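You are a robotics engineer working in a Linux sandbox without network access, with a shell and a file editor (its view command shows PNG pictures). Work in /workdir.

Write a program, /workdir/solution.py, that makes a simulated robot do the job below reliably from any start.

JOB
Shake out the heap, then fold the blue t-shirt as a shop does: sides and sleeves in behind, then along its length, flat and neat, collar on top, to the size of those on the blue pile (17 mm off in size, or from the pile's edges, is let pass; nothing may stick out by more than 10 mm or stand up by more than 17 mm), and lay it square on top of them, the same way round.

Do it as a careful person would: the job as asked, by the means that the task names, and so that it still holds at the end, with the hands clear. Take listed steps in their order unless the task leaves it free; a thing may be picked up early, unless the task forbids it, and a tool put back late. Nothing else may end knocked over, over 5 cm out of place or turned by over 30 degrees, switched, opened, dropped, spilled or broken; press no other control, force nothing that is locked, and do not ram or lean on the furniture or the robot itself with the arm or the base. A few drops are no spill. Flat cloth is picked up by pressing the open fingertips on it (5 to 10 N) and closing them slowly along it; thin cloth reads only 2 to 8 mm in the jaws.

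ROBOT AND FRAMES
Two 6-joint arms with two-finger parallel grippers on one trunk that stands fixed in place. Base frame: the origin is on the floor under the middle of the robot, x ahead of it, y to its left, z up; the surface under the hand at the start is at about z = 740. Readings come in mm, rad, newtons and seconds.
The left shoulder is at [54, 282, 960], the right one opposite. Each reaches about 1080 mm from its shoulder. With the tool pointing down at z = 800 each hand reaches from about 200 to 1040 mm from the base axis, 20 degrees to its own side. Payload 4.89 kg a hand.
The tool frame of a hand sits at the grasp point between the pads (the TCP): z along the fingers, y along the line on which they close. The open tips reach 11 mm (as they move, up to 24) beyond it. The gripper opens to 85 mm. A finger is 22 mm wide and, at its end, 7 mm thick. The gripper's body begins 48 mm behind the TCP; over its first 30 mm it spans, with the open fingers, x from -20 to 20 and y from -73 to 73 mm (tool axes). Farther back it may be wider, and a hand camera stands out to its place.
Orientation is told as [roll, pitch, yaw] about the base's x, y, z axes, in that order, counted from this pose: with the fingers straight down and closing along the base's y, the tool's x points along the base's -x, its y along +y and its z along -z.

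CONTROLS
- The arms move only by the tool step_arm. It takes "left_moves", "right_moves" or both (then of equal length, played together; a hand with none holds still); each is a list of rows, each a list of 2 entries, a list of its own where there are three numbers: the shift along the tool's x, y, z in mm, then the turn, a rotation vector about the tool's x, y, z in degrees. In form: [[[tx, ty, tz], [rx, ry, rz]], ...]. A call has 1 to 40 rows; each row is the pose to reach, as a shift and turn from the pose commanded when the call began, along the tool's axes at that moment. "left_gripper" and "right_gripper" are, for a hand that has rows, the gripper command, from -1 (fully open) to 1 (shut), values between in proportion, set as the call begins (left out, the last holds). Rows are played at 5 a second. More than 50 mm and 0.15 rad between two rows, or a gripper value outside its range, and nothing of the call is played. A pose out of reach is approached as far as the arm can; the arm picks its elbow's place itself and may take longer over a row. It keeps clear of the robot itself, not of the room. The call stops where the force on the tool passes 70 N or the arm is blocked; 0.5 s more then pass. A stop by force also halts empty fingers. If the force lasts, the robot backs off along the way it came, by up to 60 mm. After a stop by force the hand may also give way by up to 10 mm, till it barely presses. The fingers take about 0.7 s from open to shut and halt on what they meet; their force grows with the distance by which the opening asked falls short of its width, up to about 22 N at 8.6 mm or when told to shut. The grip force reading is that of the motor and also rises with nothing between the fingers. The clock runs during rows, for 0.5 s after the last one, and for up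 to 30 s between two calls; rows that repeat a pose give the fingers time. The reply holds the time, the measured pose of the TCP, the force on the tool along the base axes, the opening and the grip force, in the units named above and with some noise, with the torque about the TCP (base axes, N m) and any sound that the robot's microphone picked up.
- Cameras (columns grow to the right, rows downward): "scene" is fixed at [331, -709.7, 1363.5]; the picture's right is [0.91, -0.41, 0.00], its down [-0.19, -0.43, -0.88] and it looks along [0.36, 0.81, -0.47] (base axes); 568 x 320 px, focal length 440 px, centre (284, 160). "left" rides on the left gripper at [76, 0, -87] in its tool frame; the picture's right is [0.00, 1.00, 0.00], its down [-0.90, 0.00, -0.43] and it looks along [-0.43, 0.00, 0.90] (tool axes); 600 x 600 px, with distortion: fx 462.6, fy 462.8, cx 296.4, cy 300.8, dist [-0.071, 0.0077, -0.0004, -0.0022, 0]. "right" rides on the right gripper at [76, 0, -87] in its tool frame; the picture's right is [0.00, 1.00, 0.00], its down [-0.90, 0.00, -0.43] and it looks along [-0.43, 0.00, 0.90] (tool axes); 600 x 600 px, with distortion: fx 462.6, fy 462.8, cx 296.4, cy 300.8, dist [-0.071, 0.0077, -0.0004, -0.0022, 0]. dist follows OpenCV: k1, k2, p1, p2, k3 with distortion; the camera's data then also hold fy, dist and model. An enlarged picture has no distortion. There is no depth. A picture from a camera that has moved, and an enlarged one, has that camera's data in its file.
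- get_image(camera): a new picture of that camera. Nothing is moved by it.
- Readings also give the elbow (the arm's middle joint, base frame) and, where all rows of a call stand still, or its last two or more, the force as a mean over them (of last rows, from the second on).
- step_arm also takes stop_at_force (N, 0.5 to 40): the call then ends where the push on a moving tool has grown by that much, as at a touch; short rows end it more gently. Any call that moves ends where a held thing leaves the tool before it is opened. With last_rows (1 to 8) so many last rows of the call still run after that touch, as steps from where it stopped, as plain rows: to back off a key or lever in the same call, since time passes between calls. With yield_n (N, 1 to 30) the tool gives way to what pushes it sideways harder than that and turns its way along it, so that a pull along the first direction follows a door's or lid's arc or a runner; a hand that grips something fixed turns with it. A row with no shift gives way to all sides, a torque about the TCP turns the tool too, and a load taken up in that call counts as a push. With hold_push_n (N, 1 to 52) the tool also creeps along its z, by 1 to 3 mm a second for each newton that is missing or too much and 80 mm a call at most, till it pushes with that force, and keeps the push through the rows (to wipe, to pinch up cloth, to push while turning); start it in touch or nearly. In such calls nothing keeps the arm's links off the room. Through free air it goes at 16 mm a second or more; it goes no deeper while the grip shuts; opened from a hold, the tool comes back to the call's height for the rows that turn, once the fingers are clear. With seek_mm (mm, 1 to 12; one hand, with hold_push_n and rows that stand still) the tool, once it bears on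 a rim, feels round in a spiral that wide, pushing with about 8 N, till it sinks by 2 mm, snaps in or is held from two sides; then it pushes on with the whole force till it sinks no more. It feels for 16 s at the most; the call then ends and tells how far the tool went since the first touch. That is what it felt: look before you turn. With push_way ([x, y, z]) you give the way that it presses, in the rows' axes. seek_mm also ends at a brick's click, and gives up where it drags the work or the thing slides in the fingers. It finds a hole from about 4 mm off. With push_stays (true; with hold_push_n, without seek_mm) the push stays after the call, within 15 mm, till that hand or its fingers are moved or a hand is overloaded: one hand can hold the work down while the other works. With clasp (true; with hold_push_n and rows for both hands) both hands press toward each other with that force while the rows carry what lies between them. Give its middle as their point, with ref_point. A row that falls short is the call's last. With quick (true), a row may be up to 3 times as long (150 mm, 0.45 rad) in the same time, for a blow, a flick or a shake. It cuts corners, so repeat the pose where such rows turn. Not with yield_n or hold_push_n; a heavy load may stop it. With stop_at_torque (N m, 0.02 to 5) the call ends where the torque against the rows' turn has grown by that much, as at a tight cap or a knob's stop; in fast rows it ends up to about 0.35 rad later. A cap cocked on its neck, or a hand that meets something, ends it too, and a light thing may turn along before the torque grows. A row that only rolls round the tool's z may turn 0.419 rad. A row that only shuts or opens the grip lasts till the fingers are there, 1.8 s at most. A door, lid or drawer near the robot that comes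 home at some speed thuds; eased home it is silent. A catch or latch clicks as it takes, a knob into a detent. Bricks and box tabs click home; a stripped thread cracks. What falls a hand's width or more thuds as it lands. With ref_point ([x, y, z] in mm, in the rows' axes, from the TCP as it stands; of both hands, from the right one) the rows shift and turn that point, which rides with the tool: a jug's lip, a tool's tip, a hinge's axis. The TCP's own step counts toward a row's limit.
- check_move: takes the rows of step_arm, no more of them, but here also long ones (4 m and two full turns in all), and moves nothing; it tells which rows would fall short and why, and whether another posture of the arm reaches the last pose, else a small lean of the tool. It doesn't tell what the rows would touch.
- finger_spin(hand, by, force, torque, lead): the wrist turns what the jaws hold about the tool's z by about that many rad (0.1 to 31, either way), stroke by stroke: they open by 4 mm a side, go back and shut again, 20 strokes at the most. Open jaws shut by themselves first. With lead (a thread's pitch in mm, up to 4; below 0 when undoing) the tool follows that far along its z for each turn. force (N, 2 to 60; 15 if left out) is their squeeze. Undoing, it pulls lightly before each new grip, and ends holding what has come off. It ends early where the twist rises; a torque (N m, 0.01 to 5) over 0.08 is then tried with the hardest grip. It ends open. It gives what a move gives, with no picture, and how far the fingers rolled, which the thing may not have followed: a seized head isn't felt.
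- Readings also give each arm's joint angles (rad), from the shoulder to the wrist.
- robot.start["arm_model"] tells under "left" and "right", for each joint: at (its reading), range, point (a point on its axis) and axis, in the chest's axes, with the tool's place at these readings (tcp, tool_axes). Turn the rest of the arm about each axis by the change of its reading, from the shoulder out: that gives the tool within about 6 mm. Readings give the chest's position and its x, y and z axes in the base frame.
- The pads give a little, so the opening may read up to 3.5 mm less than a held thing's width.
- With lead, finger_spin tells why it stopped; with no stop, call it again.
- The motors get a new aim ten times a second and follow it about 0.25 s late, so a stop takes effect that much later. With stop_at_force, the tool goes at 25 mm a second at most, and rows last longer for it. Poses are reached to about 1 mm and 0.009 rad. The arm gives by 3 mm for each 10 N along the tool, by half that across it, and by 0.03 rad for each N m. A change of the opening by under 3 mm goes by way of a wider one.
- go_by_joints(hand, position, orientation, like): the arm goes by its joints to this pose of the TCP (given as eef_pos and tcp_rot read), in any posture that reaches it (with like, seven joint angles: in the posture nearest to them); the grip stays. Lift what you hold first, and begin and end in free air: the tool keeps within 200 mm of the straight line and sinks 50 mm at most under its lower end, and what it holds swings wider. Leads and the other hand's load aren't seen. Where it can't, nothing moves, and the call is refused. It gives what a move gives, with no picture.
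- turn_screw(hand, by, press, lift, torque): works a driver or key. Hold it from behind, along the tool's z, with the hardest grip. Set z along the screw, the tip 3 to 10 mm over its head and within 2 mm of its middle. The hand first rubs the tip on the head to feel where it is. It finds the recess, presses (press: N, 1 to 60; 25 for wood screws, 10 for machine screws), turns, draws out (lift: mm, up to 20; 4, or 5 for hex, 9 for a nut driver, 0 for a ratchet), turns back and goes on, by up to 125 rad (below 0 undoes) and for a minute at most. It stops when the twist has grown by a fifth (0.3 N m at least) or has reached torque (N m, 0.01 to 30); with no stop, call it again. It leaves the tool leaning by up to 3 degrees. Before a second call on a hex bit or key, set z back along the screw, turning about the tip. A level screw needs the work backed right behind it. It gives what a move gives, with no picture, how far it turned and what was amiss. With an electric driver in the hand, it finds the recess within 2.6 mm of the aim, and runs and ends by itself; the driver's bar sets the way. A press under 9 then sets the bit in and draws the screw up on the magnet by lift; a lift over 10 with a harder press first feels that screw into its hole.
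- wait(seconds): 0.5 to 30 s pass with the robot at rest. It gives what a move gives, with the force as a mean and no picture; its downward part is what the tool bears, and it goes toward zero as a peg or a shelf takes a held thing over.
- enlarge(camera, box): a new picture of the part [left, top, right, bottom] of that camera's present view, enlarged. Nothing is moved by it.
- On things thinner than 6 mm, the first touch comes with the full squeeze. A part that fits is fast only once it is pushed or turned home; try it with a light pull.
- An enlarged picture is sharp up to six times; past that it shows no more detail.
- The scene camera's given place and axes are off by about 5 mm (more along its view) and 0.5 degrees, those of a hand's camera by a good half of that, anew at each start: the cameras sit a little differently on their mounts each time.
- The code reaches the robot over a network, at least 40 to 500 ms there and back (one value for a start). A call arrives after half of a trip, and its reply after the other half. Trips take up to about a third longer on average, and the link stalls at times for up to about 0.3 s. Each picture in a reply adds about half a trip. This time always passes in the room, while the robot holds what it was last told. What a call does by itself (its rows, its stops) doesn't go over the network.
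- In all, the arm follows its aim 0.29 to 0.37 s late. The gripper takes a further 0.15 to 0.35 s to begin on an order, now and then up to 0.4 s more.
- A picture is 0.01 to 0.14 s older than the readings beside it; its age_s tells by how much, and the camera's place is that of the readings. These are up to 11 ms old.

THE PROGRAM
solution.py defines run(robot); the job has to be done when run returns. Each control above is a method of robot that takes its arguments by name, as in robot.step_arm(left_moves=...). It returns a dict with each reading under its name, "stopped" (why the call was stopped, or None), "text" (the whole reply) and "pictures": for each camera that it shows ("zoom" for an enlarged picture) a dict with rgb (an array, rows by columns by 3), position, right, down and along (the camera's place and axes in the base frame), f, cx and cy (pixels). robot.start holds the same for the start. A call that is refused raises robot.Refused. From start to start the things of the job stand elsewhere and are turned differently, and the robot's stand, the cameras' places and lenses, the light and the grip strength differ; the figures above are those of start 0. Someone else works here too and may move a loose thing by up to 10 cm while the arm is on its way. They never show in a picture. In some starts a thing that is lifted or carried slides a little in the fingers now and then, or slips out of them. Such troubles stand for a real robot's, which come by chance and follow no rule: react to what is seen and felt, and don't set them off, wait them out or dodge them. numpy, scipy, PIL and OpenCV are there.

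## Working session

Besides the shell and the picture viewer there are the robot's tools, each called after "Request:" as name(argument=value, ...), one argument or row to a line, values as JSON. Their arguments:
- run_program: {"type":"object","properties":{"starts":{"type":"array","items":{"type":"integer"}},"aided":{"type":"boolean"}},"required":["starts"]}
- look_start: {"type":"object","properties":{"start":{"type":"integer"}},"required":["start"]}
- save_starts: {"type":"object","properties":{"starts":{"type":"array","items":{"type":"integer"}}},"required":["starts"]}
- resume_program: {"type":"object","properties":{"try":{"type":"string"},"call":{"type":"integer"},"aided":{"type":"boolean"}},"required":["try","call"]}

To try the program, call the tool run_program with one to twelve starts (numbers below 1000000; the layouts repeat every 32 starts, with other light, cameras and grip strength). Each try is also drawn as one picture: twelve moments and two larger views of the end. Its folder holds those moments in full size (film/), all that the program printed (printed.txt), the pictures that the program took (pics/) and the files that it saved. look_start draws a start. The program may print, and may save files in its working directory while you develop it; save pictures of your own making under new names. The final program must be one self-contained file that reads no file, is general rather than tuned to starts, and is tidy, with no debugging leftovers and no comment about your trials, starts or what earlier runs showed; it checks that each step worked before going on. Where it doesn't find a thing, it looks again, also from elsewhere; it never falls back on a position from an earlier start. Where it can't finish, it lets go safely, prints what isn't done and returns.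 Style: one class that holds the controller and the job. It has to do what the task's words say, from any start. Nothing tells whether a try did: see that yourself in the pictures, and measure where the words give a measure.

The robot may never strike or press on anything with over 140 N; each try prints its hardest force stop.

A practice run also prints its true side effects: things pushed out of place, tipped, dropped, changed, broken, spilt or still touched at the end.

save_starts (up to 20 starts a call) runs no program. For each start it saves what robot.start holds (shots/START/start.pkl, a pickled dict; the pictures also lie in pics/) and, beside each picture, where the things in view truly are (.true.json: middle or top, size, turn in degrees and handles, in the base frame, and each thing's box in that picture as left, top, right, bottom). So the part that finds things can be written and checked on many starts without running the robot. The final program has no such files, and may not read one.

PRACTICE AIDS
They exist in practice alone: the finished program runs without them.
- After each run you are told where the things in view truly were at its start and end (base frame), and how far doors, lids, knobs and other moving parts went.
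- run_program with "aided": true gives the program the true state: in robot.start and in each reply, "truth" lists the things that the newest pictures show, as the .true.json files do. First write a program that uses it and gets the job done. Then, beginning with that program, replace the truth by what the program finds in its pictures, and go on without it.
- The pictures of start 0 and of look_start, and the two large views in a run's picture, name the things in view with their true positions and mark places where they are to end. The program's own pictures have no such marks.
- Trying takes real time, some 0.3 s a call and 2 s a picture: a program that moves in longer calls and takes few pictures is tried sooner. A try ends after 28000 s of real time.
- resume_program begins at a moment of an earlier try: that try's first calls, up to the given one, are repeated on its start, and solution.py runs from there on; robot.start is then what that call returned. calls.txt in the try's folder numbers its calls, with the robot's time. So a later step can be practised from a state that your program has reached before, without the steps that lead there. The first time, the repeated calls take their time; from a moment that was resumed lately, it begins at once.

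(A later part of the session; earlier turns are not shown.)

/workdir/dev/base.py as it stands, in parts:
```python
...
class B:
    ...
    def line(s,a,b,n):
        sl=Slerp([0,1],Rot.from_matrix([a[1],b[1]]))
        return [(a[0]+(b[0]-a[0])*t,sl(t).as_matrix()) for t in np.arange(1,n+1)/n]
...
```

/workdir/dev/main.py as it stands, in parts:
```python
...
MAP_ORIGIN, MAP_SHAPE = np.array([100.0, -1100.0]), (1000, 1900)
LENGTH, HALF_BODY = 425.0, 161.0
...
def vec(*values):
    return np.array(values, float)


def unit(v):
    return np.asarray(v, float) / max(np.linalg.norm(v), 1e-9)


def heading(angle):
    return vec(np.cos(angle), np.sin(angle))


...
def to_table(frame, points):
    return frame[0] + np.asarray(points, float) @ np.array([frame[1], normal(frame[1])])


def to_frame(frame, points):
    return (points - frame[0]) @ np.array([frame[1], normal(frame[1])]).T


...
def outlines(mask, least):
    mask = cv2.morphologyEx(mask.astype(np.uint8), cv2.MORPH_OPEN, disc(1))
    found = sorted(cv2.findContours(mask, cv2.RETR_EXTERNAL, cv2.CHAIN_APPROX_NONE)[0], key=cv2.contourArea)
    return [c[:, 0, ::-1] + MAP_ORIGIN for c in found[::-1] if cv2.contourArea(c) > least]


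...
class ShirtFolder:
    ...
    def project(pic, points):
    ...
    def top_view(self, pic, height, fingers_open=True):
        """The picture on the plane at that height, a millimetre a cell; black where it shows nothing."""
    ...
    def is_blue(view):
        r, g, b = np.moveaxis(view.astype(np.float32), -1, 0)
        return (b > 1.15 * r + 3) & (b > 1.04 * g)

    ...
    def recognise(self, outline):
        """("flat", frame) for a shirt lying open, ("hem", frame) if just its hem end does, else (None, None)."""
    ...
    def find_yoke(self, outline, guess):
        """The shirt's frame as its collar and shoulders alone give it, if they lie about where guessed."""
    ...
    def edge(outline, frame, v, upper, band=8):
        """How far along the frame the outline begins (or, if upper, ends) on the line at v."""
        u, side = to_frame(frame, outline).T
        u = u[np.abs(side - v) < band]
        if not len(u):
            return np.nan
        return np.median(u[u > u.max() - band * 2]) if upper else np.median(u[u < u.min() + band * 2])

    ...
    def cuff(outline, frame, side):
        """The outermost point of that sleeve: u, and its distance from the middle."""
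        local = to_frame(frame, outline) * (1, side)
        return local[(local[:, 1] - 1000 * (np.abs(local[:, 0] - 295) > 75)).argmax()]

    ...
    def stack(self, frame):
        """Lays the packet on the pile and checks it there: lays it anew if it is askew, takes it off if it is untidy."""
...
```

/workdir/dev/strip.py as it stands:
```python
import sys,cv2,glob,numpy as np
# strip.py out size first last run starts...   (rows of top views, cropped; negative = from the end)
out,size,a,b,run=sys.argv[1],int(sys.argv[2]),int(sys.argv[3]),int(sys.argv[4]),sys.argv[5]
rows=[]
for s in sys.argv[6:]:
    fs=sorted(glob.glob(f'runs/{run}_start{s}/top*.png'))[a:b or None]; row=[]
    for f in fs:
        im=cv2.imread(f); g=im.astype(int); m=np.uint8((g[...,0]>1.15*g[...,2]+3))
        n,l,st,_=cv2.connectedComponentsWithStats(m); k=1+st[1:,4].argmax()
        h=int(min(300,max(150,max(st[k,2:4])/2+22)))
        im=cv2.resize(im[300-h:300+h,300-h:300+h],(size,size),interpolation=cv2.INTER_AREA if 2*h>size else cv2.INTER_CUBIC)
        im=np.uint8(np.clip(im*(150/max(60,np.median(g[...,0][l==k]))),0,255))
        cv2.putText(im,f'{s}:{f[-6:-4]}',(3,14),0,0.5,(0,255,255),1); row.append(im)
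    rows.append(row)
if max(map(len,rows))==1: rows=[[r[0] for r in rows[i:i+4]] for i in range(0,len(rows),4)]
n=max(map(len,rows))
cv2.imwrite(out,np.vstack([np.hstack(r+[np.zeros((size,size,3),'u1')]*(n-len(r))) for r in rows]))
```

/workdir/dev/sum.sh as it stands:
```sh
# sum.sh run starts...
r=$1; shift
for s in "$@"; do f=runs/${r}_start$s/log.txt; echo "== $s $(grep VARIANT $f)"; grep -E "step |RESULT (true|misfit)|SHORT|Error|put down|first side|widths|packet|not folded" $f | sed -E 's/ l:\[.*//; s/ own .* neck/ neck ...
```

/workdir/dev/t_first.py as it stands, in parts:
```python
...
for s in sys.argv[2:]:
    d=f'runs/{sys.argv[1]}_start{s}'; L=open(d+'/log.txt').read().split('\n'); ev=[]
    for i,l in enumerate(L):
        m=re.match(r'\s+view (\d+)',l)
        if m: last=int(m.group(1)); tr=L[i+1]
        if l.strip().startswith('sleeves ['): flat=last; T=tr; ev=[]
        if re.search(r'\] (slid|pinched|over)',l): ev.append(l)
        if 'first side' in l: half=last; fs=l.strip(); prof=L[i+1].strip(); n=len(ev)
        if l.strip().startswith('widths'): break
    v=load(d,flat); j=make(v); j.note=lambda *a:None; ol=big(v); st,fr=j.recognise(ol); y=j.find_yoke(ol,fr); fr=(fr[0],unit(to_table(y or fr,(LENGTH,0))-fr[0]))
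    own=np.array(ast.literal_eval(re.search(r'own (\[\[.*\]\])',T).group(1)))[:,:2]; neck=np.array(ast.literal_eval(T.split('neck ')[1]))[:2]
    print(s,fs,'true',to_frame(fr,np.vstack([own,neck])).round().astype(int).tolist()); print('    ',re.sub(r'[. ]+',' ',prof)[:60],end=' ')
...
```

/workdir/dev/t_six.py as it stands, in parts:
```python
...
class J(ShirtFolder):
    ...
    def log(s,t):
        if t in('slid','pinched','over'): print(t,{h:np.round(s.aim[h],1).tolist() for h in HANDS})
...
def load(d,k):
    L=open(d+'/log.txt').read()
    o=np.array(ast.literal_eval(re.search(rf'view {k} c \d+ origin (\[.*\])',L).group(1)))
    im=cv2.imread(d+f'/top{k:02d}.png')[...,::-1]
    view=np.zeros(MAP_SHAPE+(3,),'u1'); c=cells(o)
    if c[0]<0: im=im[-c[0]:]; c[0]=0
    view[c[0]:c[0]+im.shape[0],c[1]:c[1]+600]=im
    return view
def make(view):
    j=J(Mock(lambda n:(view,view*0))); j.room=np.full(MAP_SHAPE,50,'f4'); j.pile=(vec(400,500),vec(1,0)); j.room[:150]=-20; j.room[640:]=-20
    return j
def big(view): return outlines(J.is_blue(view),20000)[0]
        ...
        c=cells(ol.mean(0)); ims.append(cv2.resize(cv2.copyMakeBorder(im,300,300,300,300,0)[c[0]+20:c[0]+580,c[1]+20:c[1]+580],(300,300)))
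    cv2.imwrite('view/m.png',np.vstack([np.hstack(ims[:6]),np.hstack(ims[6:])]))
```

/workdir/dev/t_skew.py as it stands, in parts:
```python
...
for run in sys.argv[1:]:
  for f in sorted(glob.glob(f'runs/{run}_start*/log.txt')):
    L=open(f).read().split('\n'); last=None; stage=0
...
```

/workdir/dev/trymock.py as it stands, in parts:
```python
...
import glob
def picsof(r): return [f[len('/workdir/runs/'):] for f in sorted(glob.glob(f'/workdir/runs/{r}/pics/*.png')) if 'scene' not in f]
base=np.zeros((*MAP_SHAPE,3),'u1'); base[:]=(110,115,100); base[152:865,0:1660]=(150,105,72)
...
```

```bash
cd /workdir; cat > dev/t_height.py <<'E'
import sys,json; sys.path.insert(0,'dev')
from t_six import *
def pic(f):
    d=json.load(open(f[:-4]+'.json')); d['rgb']=cv2.imread(f)[...,::-1].copy(); return d
ims=[]
for s in sys.argv[2:]:
    d=f'runs/{sys.argv[1]}_start{s}'; L=open(d+'/log.txt').read()
    fs=sorted(f for f in glob.glob(d+'/pics/*.png') if 'scene' not in f)
    A,B,C=map(pic,fs[-3:])
    m=re.findall(r'pile \[\s*([-\d.]+)\s+([-\d.]+)\s*\] ([-\d.]+)',L)[-1]; fr=(vec(float(m[0]),float(m[1])),heading(np.radians(float(m[2]))))
    u,w=np.meshgrid(np.arange(135,-135,-.75),np.arange(120,-120,-.75),indexing='ij'); P=to_table(fr,np.stack([u,w],-1))
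    hs=np.arange(36,90,1.); sc=[]
    def hp(p):
        g=np.log(p['rgb'].astype('f4').mean(-1)+5); return cv2.GaussianBlur(g,(0,0),0.9)-cv2.GaussianBlur(g,(0,0),4)
    a0,b0=hp(A),hp(B)
    for h in hs:
        X=np.dstack([P,np.full(u.shape,740+h)]).astype('f4')
        a,b=(cv2.remap(g,*J.project(p,X),cv2.INTER_LINEAR) for g,p in((a0,A),(b0,B)))
        G=lambda x:cv2.GaussianBlur(x,(0,0),6)
        sc.append(cv2.GaussianBlur(G(a*b)/np.sqrt(G(a*a)*G(b*b)+1e-12),(0,0),3))
    sc=np.array(sc); H=hs[sc.argmax(0)]-41
    col=cv2.applyColorMap(np.uint8(np.clip(H/45*255,0,255)),cv2.COLORMAP_TURBO); col[sc.max(0)<0.25]=0
    X=np.dstack([P,np.full(u.shape,800.)]).astype('f4'); im=cv2.remap(A['rgb'],*J.project(A,X),cv2.INTER_LINEAR)[...,::-1].copy()
    top=re.findall(r'RESULT true top (\S+)',L)[-1]
    cv2.putText(im,f'{s} top {top}',(3,14),0,0.5,(0,255,255),1); ims.append(np.vstack([im,col]))
    ok=(abs(u)<100)&(abs(w)<80)&(sc.max(0)>0.3); print(s,top,np.percentile(H[ok],[5,25,50,75,95]),ok.mean().round(2))
cv2.imwrite('view/m.png',np.hstack(ims))
E
python3 dev/t_height.py 026 128 129 134 137 142
```

```text
128 33.0 [ 1. 11. 14. 18. 23.] 0.49
129 38.0 [16. 27. 32. 36. 41.] 0.49
134 39.0 [11. 24. 29. 35. 40.] 0.49
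137 37.0 [15. 26. 29. 33. 40.] 0.49
142 41.0 [10. 23. 27. 32. 39.] 0.49
```

View /workdir/view/m.png

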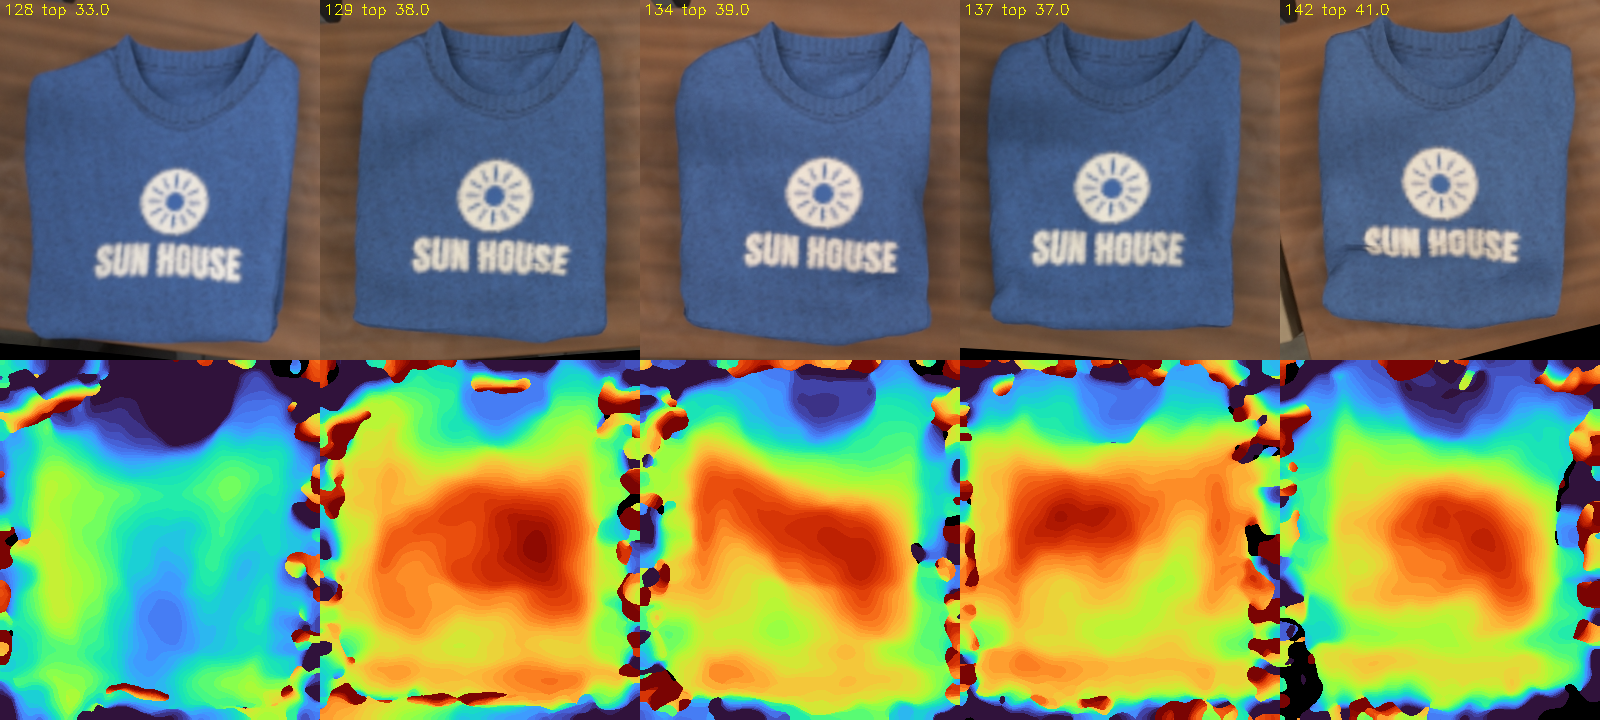

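```bash
cd /workdir; grep -l -i "pat" dev/*.py | xargs grep -n -i -w -E "pat|pats|patted|patting" | head; ls runs | sed 's/_start.*//' | sort | uniq -c | tr '\n' ' '; grep -l -i -E "\bpat" runs/*/log.txt runs/*/printed.txt 2>/dev/null | head
```

```text
dev/x1.py:33:def pat(job, frame, places, force):
dev/x1.py:39:        job.log("pat")
dev/x1.py:63:    pat(job, job.pile, [(-95, -30), (-95, 30), (20, 0), (70, 0)], 15)
      1 003       1 004       3 005       8 006       1 007       1 008       1 009       1 010       1 011       1 012      10 013       4 014       3 015      10 016       1 017      12 018       1 019       1 020       1 021       1 022      12 023      12 024      12 025      12 026 runs/021_start0/log.txt
```

```bash
cd /workdir; cat > dev/t_neck.py <<'E'
import sys; sys.path.insert(0,'dev')
from t_six import *
rows=[];ims=[]
for run in sys.argv[1:]:
  for d in sorted(glob.glob(f'runs/{run}_start*')):
    L=open(d+'/log.txt').read().split('\n'); cases=[]
    for i,l in enumerate(L):
        m=re.match(r'\s+view (\d+)',l)
        if m: last=int(m.group(1)); tr=L[i+1]
        if l.strip().startswith('sleeves ['): flat=last; T=tr
        if 'first side' in l: cases.append((flat,T))
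    for flat,T in cases:
        if 'own' not in T: continue
        v=load(d,flat); j=make(v); j.note=lambda *a:None; ol=big(v); st,f0=j.recognise(ol)
        if st!='flat': continue
        y=j.find_yoke(ol,f0); fr=(f0[0],unit(to_table(y or f0,(LENGTH,0))-f0[0]))
        own=to_frame(fr,np.array(ast.literal_eval(re.search(r'own (\[\[.*\]\])',T).group(1)))[:,:2]); neck=to_frame(fr,np.array(ast.literal_eval(T.split('neck ')[1]))[:2])
        u,w=to_frame(fr,ol).T
        mid=lambda a,b:(w[(u>a)&(u<b)].max()+w[(u>a)&(u<b)].min())/2
        cu=[j.cuff(ol,fr,s) for s in (1,-1)]
        top=u.max()
        r=[neck[1],own[:2,1].mean(),own[2:,1].mean(),mid(20,60),mid(180,215),(cu[0][1]-cu[1][1])/2,mid(top-22,top),mid(top-35,top),mid(top-55,top), to_frame(fr,to_table(f0,(425,0)))[1]]
        rows.append(r); print(d[5:],flat,np.round(r).astype(int))
        uu,ww=np.meshgrid(np.arange(450,210,-1.),np.arange(270,-270,-1.),indexing='ij'); P=to_table(fr,np.stack([uu,ww],-1))-MAP_ORIGIN
        im=cv2.remap(v[...,::-1].copy(),P[...,1].astype('f4'),P[...,0].astype('f4'),cv2.INTER_LINEAR); im=np.uint8(np.clip(im*(170/np.median(im[100:200,200:330,0])),0,255))
        cv2.line(im,(270,60),(270,240),(0,255,255)); cv2.circle(im,(int(270-neck[1]),int(450-neck[0])),3,(0,0,255),-1); cv2.putText(im,f'{d[5:]}:{flat}',(3,14),0,0.5,(0,255,255),1); ims.append(im)
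R=np.array(rows); print(R.mean(0).round(1),R.std(0).round(1)); print([ (np.corrcoef(R[:,0],R[:,k])[0,1].round(2),(R[:,0]-R[:,k]).std().round(1)) for k in range(R.shape[1])])
ims=ims[-12:]; cv2.imwrite('view/m.png',np.vstack([np.hstack(ims[i:i+3]) for i in range(0,12,3)]))
E
python3 dev/t_neck.py 024 025 026
```

```text
024_start11 5 [  1  -6 -15   0   1  -7  10   9  12   3]
024_start12 7 [-1  0  5 -1  2  2 12 11  5  2]
024_start40 10 [-3 -5  8  0  0  8  6  4  6  2]
024_start69 9 [ 2  3  2  2 -1  2  3  1  2  1]
024_start70 5 [ 2 -8 -2 -1  1 -1 11 10 13  0]
024_start71 5 [ 8  0  4  0 -1  4 12  8  6  0]
024_start77 5 [ 6  5  5  0  2  3 17 20 19  5]
024_start79 5 [ 1 -4  2  0  1  9 -5 -8  0  2]
025_start100 5 [  9 -16   2  -2   4   6  19  13   6   5]
025_start101 14 [  0  -6 -21  -1  -2 -11   3   2  -4  -4]
025_start102 5 [  2 -11   1  -1   0   6   9   6   6   0]
025_start103 5 [ 7 -7  6  1  0  6  5  2  3 -1]
025_start105 5 [ 5 -4  2  1  2  2 14 12  9  3]
025_start106 10 [12  2  7  0 -1  4  7  8 11 -1]
025_start109 8 [ 6 -9 31  0  0 21 16 19  7 -1]
025_start110 7 [12  0  9  0  2  5 14 18  8  3]
025_start111 6 [19  0 11  1  3 13 23 15 11  7]
025_start96 5 [ 1 -6  7  0  3  8  7 11 15  5]
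025_start97 4 [ 9 -6  4  1  2  6 16 12 10  4]
025_start98 6 [12  8  6  1  1  4  1  2 -3  2]
026_start128 7 [10 -1 -3  2 -4 -4 33 37 30 -2]
026_start129 5 [  8  -5 -16   0   1 -15  21  15   5   3]
026_start130 5 [ -1 -11   2   0   0   7  14  21  17   1]
026_start131 5 [ 3 -6  2  1  1  5  9  7  5  2]
026_start132 5 [19  0 12  0  4 12 17 15 13 10]
026_start134 5 [14 -3  6 -1  2  5 14 13 13  3]
026_start137 5 [ 2 -2  7  0  1  6 13  9 11  2]
026_start137 16 [ 5  1 32  0  0 15  9  7  5  0]
026_start138 5 [ 3 -2  8  0 -2  7 24 37 46 -4]
026_start142 5 [-2 -2  6  2 -1  6 21 26 35 -2]
026_start142 15 [-10  -1   2   0   0   1 -12  -9  -3  -2]
[ 5.2 -3.3  4.3  0.3  0.7  4.4 11.7 11.4 10.3  1.6] [ 6.3  4.9 10.2  0.8  1.7  6.9  8.7 10.1 10.5  3. ]
[(np.float64(1.0), np.float64(0.0)), (np.float64(0.24), np.float64(6.9)), (np.float64(0.22), np.float64(10.7)), (np.float64(0.07), np.float64(6.3)), (np.float64(0.31), np.float64(6.0)), (np.float64(0.21), np.float64(8.3)), (np.float64(0.48), np.float64(7.9)), (np.float64(0.3), np.float64(10.2)), (np.float64(0.07), np.float64(11.9)), (np.float64(0.5), np.float64(5.5))]
```

View /workdir/view/m.png

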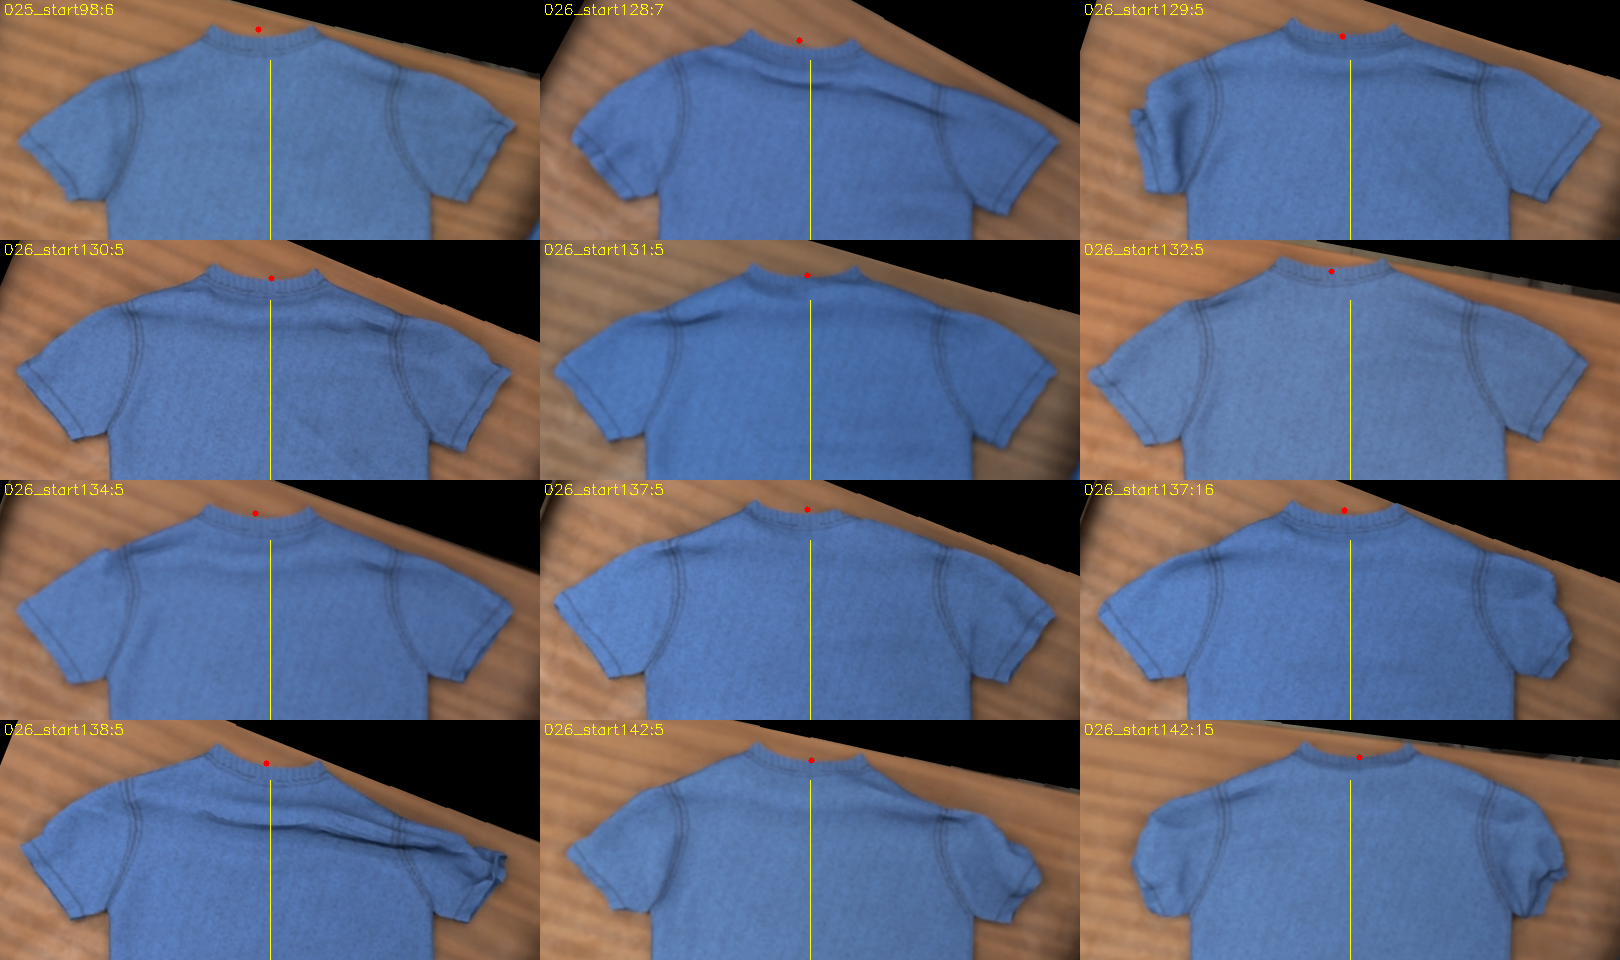

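```bash
cd /workdir; sed -n 28,70p dev/x1.py; grep -E "pat|truth top|RESULT true" runs/021_start0/log.txt | cut -c1-220 | tail -22
```

```text
    local = local[(local[:, 0] > 215) & (local[:, 0] < 365)]
    u, v = local[local[:, 1].argmax()] + (0, -12)
    job.note("cuff", u, v)
    return (u, side * v), (max(u, 305), side * (2 * line - max(v, 222))), z

def pat(job, frame, places, force):
    hand = "right"
    for u, v in places:
        q = pose(to_table(frame, (u, v)), 0, bearing(frame[1]))
        job.move([{hand: shifted(q, height=z)} for z in (120, 88)], grip=60)
        job.stay([hand], 8, hold_push_n=force)
        job.log("pat")
        job.move([job.offset([hand], height=60)])
    job.show_result(job.look(job.pile[0], 420, hand))

def main(job):
    job.find_pile()
    view, outline = job.find_shirt()
    state, frame = job.recognise(outline)
    turn(job, view, frame, [corner_move(job, outline, frame, 1, 96, 4)])
    view, outline = job.find_shirt(600, 6)
    turn(job, view, frame, [cuff_move(job, outline, frame, 1, 96, 14)])
    view, outline = job.find_shirt(600, 6)
    job.profile(outline, frame)
    turn(job, view, frame, [corner_move(job, outline, frame, -1, 96, 0), cuff_move(job, outline, frame, -1, 92, 20)])
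    view, outline = job.find_shirt(600, 6)
    job.profile(outline, frame)
    first, second = (job.side_line(outline, frame, side) for side in (1, -1))
    hem, shoulder = to_table(frame, np.stack([(0, 380), (first + second) / 2], 1))
    strip = view, outline, (hem, unit(shoulder - hem))
    job.fold_length(*strip)
    job.stack((to_table(strip[2], (LENGTH - PACKET_LENGTH, 0)), strip[2][1]))
    job.finale()
    job.move([{"right": pose(to_table(job.pile, (0, -230)), 75, -np.pi/2, (0, 1.0))}], grip=85, rest=2); job.picture("right")
    job.move([job.offset(["right"], height=150)])
    pat(job, job.pile, [(-95, -30), (-95, 30), (20, 0), (70, 0)], 15)
    truth top 28.0 open 0.95 c [483.0, -461.0, 744.0] own [[651, -246, 749], [739, -548, 754], [473, -671, 751], [322, -264, 742]] neck [298.0, -522.0, 742.0]
    truth top 27.0 open 0.87 c [487.0, -455.0, 745.0] own [[659, -249, 748], [700, -429, 761], [488, -670, 750], [322, -263, 741]] neck [299.0, -523.0, 742.0]
    truth top 29.0 open 0.75 c [480.0, -435.0, 745.0] own [[659, -249, 748], [696, -422, 749], [402, -447, 749], [322, -263, 741]] neck [301.0, -525.0, 742.0]
    truth top 36.0 open 0.52 c [492.0, -459.0, 748.0] own [[697, -384, 754], [698, -413, 750], [410, -440, 747], [402, -535, 754]] neck [304.0, -517.0, 742.0]
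    truth top 38.0 open 0.27 c [419.0, -477.0, 754.0] own [[334, -491, 750], [345, -517, 760], [414, -435, 747], [400, -530, 752]] neck [307.0, -510.0, 742.0]
    truth top 73.0 open 0.29 c [405.0, -85.0, 794.0] own [[477, -49, 786], [468, -129, 792], [427, -45, 799], [447, -127, 792]] neck [528.0, -65.0, 770.0]
    RESULT true top 32.0 corners [[-98, 90], [-96, -86], [118, -80], [110, 93]] own [[75, 28], [56, -50], [26, 38], [36, -46]] neck [124, 6] pile est [4, 2] 1.0
    truth top 73.0 open 0.29 c [405.0, -85.0, 794.0] own [[477, -49, 786], [468, -129, 792], [427, -45, 799], [447, -127, 792]] neck [528.0, -65.0, 770.0]
[319s r973 c76] pat l:[432, 501, 397] L0.00 F[0.1, -0.2, -0.4] w85.0 g0.0 r:[318, -126, 47] L0.00 F[-0.1, 0.8, 2.4] w60.4 g0.2
[324s r1000 c79] pat l:[432, 501, 397] L0.00 F[-0.9, 0.1, 0.2] w85.0 g0.1 r:[310, -67, 48] L0.00 F[-0.2, 0.3, 1.6] w60.4 g0.2
[329s r1019 c82] pat l:[432, 501, 397] L0.00 F[0.2, -1.1, 0.1] w85.0 g0.0 r:[430, -81, 47] L0.00 F[-0.5, -0.7, 4.8] w60.7 g1.0
[334s r1036 c85] pat l:[432, 501, 397] L0.00 F[0.6, 0.8, -0.1] w85.0 g0.0 r:[478, -73, 45] L0.00 F[-0.4, 0.0, 4.3] w60.9 g1.0
    truth top 71.0 open 0.3 c [405.0, -85.0, 793.0] own [[478, -49, 785], [469, -129, 791], [427, -45, 799], [447, -128, 789]] neck [530.0, -65.0, 769.0]
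    RESULT true top 30.0 corners [[-102, 90], [-102, -85], [118, -80], [111, 93]] own [[76, 28], [57, -50], [26, 38], [36, -47]] neck [126, 6] pile est [4, 2] 1.0
```

```bash
cd /workdir; cat > dev/t_neck2.py <<'E'
import sys; sys.path.insert(0,'dev')
from t_six import *
def neck(self, outline, frame):
    top = np.nan_to_num([self.edge(outline, frame, v, True, 2) for v in range(-120, 121, 2)]).astype(np.float32)
    proud = (cv2.GaussianBlur(top, (0, 0), 1.2) - cv2.GaussianBlur(top, (0, 0), 5)).ravel()
    middles = np.arange(-15, 16)
    sc=proud[middles + 34] + proud[middles + 86]
    return 2*middles[sc.argmax()], sc.max()
rows=[]
for run in sys.argv[1:]:
  for d in sorted(glob.glob(f'runs/{run}_start*')):
    L=open(d+'/log.txt').read().split('\n'); cases=[]
    for i,l in enumerate(L):
        m=re.match(r'\s+view (\d+)',l)
        if m: last=int(m.group(1)); tr=L[i+1]
        if l.strip().startswith('sleeves ['): flat=last; T=tr
        if 'first side' in l: cases.append((flat,T))
    for flat,T in cases:
        if 'own' not in T: continue
        v=load(d,flat); j=make(v); j.note=lambda *a:None; ol=big(v); st,f0=j.recognise(ol)
        if st!='flat': continue
        n=to_frame(f0,np.array(ast.literal_eval(T.split('neck ')[1]))[:2])
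        e,sc=neck(j,ol,f0); rows.append((n[1],e)); print(d[5:],flat,n.round(),e,round(float(sc),1),end=' | ')
R=np.array(rows); print(); print(R.mean(0),R.std(0),(R[:,0]-R[:,1]).std())
E
python3 dev/t_neck2.py 024 025 026
```

```text
024_start11 5 [422.  -2.] 2 7.5 | 024_start12 7 [413.  -2.] 0 7.6 | 024_start40 10 [424.  -6.] 0 8.7 | 024_start69 9 [413.   1.] -2 8.1 | 024_start70 5 [415.   2.] -2 3.7 | 024_start71 5 [414.   8.] 8 6.1 | 024_start77 5 [416.   1.] 0 8.2 | 024_start79 5 [414.  -1.] 0 3.9 | 025_start100 5 [414.   4.] 6 3.8 | 025_start101 14 [413.   4.] 10 7.9 | 025_start102 5 [423.   2.] 6 5.0 | 025_start103 5 [414.   8.] 10 6.6 | 025_start105 5 [411.   2.] 4 7.6 | 025_start106 10 [420.  14.] 8 8.7 | 025_start109 8 [411.   7.] 8 7.0 | 025_start110 7 [405.   9.] 8 7.3 | 025_start111 6 [409.  12.] 12 4.5 | 025_start96 5 [418.  -4.] -2 8.1 | 025_start97 4 [415.   5.] 8 7.5 | 025_start98 6 [421.  10.] 6 7.1 | 026_start128 7 [409.  12.] 10 7.9 | 026_start129 5 [413.   5.] 4 8.1 | 026_start130 5 [412.  -2.] 4 8.4 | 026_start131 5 [414.   1.] 4 8.2 | 026_start132 5 [419.   9.] 8 7.8 | 026_start134 5 [417.  12.] 10 7.2 | 026_start137 5 [420.   0.] 2 3.4 | 026_start137 16 [419.   5.] 6 8.4 | 026_start138 5 [406.   7.] 6 8.3 | 026_start142 5 [409.   1.] 4 8.9 | 026_start142 15 [413.  -8.] -4 9.1 | 
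[3.70206146 4.64516129] [5.46985753 4.23158925] 2.9742581294577826
```

```bash
cd /workdir; bash dev/sum.sh 026 133 135 138 141 | cut -c1-900; python3 dev/strip.py view/m.png 165 0 12 026 133 135 138 141 128
```

```text
== 133 
 56s c25 tips; 103s c47 tips; 150s c69 tips;[181s r1794 c82] put down; 196s c89 one tip; 244s c111 tips; 279s c129 hem; 325s c150 tips; 370s c172 tips; 404s c188 hem; 454s c209 tips; 488s c227 hem;
== 135 
 68s c25 tips; 115s c43 hem; 166s c63 tips; 226s c84 shoulders; 270s c101 hem; 309s c118 shoulders; 349s c134 shoulders; 386s c150 sleeves; 425s c166 shoulders; 478s c185 hem; 516s c201 shoulders;
== 138 
 57s c23 tips; 91s c41 hem; 119s c56 sleeves; 165s c78 shoulders; first side [77.7 91.5] 6.2; widths [179.5 163.1] 8.8; 281s c132 again; 323s c152 cuffs; 368s c174 tips; 410s c194 tips; 455s c214 tips;[475s r5252 c225] put down; 489s c232 one tip;
== 141 
 68s c24 tips; 120s c42 hem; 180s c63 tips; 230s c80 hem; 278s c101 shoulders; 315s c116 sleeves; 363s c132 hem; 422s c153 tips; SHORT c 166 stopped in row 1 (left hand): the held thing left the tool; the commanded pose is now the measured one ; 463s c168 hem; 518s c187 tips;
```

View /workdir/view/m.png

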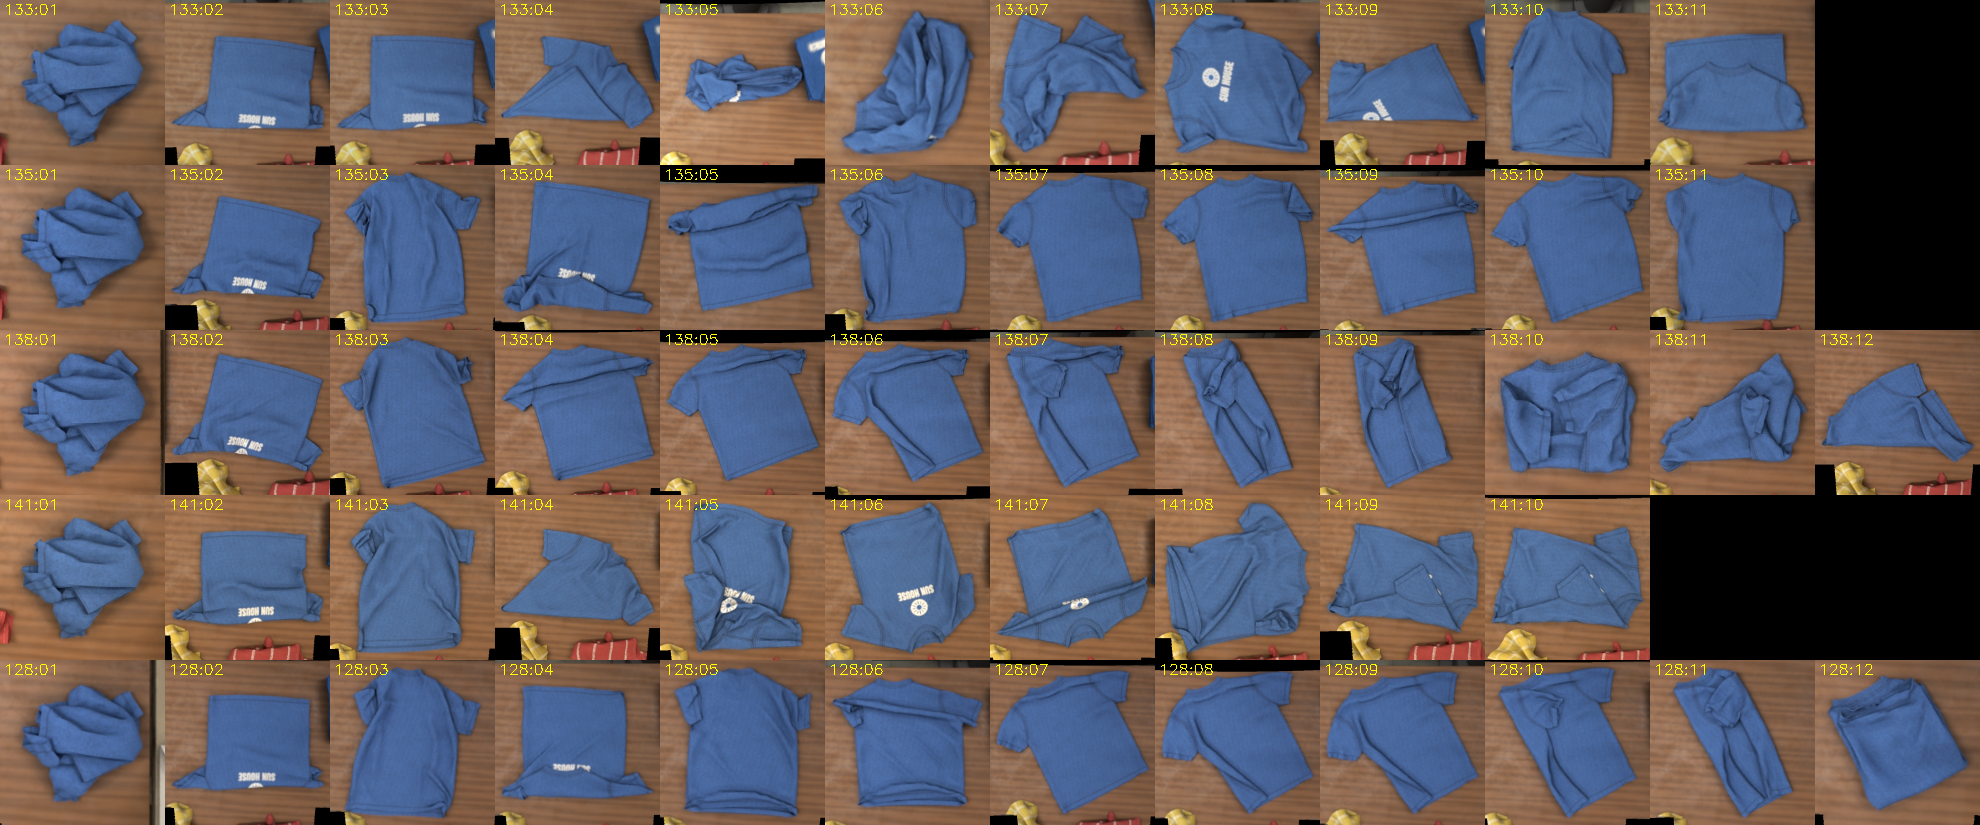

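```bash
cd /workdir; grep -E "sleeves \[|step |fit |yoke |cuffs|shoulders \[" runs/026_start135/log.txt | cut -c1-210 | sed -E 's/ l:\[.*//' | tail -32; cat > dev/t_bare.py <<'E'
import sys,json; sys.path.insert(0,'dev')
from t_six import *
def pic(f):
    d=json.load(open(f[:-4]+'.json')); d['rgb']=cv2.imread(f)[...,::-1].copy(); return d
ims=[]
for s in sys.argv[2:]:
    d=f'runs/{sys.argv[1]}_start{s}'; L=open(d+'/log.txt').read()
    m=re.search(r'pile \[\s*([-\d.]+)\s+([-\d.]+)\s*\] ([-\d.]+)\n    view \d+ c (\d+)',L); fr=(vec(float(m[1]),float(m[2])),heading(np.radians(float(m[3])))); c=int(m[4])
    fs=[f for f in sorted(glob.glob(d+'/pics/*.png')) if 'scene' not in f and int(f.split('/')[-1][:3])<=c]
    j=make(np.zeros(MAP_SHAPE+(3,),'u1')); j.pile=fr; p=pic(fs[-2]); view=j.top_view(p,38)
    o=min(outlines(j.is_blue(view),20000),key=lambda o:np.linalg.norm(o.mean(0)-fr[0])); u,v=to_frame(fr,o).T; f=lambda a:np.round(a).astype(int).tolist()
    print(s,"left", f([v[np.abs(u - a) < 12].max() for a in range(-96, 97, 32)]), "right", f([v[np.abs(u - a) < 12].min() for a in range(-96, 97, 32)]),"near", f([u[np.abs(v - a) < 15].min() for a in range(-70, 71, 35)]), "far", f([u[np.abs(v - a) < 15].max() for a in range(-70, 71, 35)]))
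    u,w=np.meshgrid(np.arange(135,-135,-.75),np.arange(120,-120,-.75),indexing='ij'); P=to_table(fr,np.stack([u,w],-1))
    ims.append(cv2.remap(p['rgb'],*J.project(p,np.dstack([P,np.full(u.shape,778.)]).astype('f4')),cv2.INTER_LINEAR)[...,::-1])
cv2.imwrite('view/m.png',np.hstack(ims))
E
python3 dev/t_bare.py 026 128 129 134 137
```

```text
    yoke 0.89 [338.11   4.96] 1.27
    shoulders [ 392  145  392 -145]
[226s r3130 c84] step shoulders
    fit 0.32 1.0
    yoke 0.7 None None
[270s r3694 c101] step hem
    fit 0.56 0.64
    yoke 0.87 [409.49  15.6 ] -6.48
    shoulders [ 374.02  145.    389.81 -145.  ]
[309s r3971 c118] step shoulders
    fit 0.85 0.87
    yoke 1.0 [421.95  -2.75] -2.82
    sleeves [7202 6612] [247.65 234.26] hem [ 7.  2.  1.  1.  2.  1.  1. -1. -2. -5. -2.] sides -19.28 4.77 yoke [385. 400. 417. 414. 427. 408. 393.]
    shoulders [ 375.77  145.    383.3  -145.  ]
[349s r4183 c134] step shoulders
    fit 0.84 0.87
    yoke 1.0 [418.32  -5.57] -4.91
    sleeves [7007 3446] [248.98 211.13] hem [ 8.  3.  3.  2.  3.  2.  2.  1.  0. -1. -2.] sides -19.83 2.18 yoke [379. 393. 414. 408. 423. 407. 395.]
    cuffs [264.96 211.13 322.02 248.98] True
[386s r4428 c150] step sleeves
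    fit 0.39 0.86
    yoke 1.0 [378.21   2.33] -2.03
    shoulders [ 376.65  145.    387.55 -145.  ]
[425s r4705 c166] step shoulders
    fit 0.84 0.86
    yoke 1.0 [418.73  -5.18] -6.25
    sleeves [6384 5286] [248.44 235.16] hem [11.  3.  2.  1.  1. -0.  0.  1.  1. -2. -2.] sides -21.23 0.81 yoke [377. 391. 413. 409. 427. 410. 397.]
[478s r5096 c185] step hem
    fit 0.58 0.69
    yoke 0.95 [416.61  10.58] -8.11
    shoulders [ 377.64  145.    384.69 -145.  ]
[516s r5314 c201] step shouldersTraceback (most recent call last):
  File "/workdir/dev/t_bare.py", line 12, in <module>
    print(s,"left", f([v[np.abs(u - a) < 12].max() for a in range(-96, 97, 32)]), "right", f([v[np.abs(u - a) < 12].min() for a in range(-96, 97, 32)]),"near", f([u[np.abs(v - a) < 15].min() for a in range(-70, 71, 35)]), "far", f([u[np.abs(v - a) < 15].max() for a in range(-70, 71, 35)]))
                                                                                                                                                                   ~~~~~~~~~~~~~~~~~~~~~~~~~^^
    return umr_minimum(a, axis, None, out, keepdims, initial, where)
ValueError: zero-size array to reduction operation minimum which has no identity
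```

View /workdir/view/m.png

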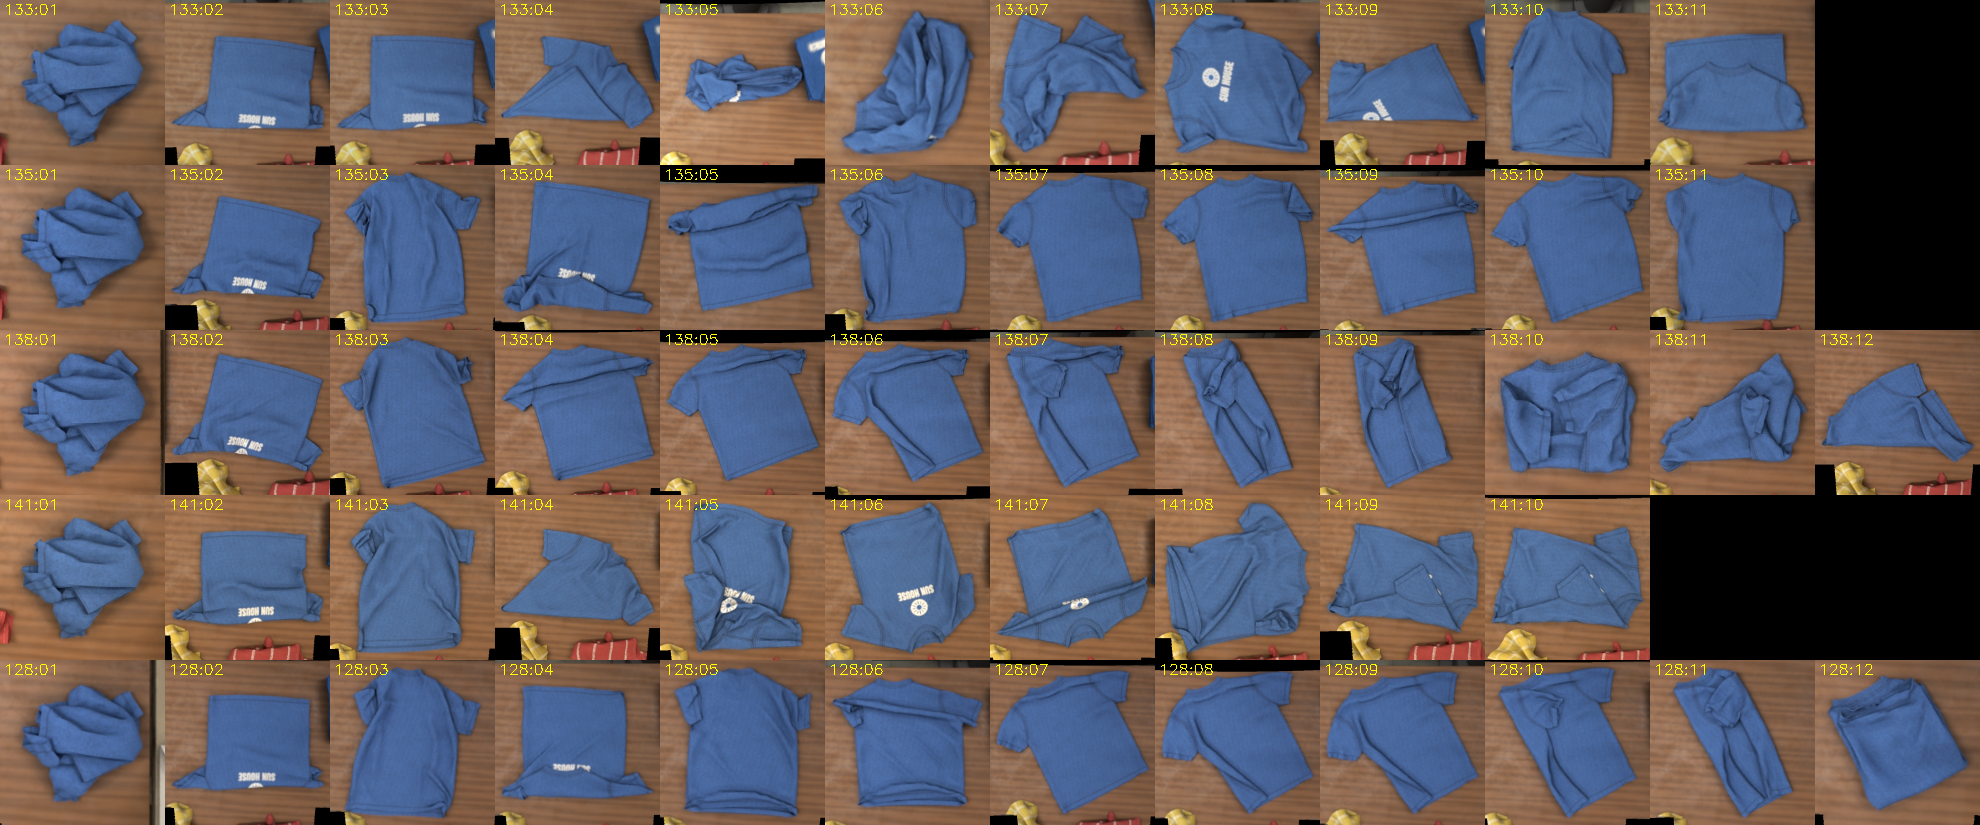

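```bash
cd /workdir; python3 - <<'E'
s=open('dev/t_bare.py').read()
s=s.replace("p=pic(fs[-2])","p=min(map(pic,fs[-4:]),key=lambda p:np.linalg.norm(np.array(p['position'][:2])-fr[0]-(190,0)))")
s=s.replace("int(f.split('/')[-1][:3])<=c]","int(f.split('/')[-1][:3])<=c+2]")
open('dev/t_bare.py','w').write(s)
E
python3 dev/t_bare.py 026 128 129 134 137; ls runs/026_start129/pics | tail -14 | tr '\n' ' '; grep -A1 -E "^    pile \[" runs/026_start129/log.txt
```

```text
167_right.json 167_right.png 172_right.json 172_right.png 178_right.json 178_right.png 181_right.json 181_right.png 183_right.json 183_right.png 186_right.json 186_right.png 188_scene.json 188_scene.png     pile [407.06 -68.99] -4.23
    view 9 c 130 origin [163.0, -703.0]Traceback (most recent call last):
  File "/workdir/dev/t_bare.py", line 12, in <module>
    print(s,"left", f([v[np.abs(u - a) < 12].max() for a in range(-96, 97, 32)]), "right", f([v[np.abs(u - a) < 12].min() for a in range(-96, 97, 32)]),"near", f([u[np.abs(v - a) < 15].min() for a in range(-70, 71, 35)]), "far", f([u[np.abs(v - a) < 15].max() for a in range(-70, 71, 35)]))
                                                                                                                                                                   ~~~~~~~~~~~~~~~~~~~~~~~~~^^
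    return umr_minimum(a, axis, None, out, keepdims, initial, where)
ValueError: zero-size array to reduction operation minimum which has no identity
```

```bash
cd /workdir; sed -i 's/ and int(f.split(.\/.)\[-1\]\[:3\])<=c+2\]/]/; s/p=min(map(pic,fs\[-4:\]).*(190,0)))/p=pic(fs[-9])/' dev/t_bare.py; python3 dev/t_bare.py 026 129 134
```

```text
129 left [86, 89, 90, 91, 91, 92, 90] right [-85, -87, -88, -89, -90, -89, -88] near [-107, -109, -110, -109, -107] far [101, 109, 99, 111, 107]
134 left [84, 87, 88, 88, 89, 90, 87] right [-83, -85, -85, -87, -87, -86, -86] near [-105, -108, -108, -108, -105] far [97, 106, 96, 107, 103]
```

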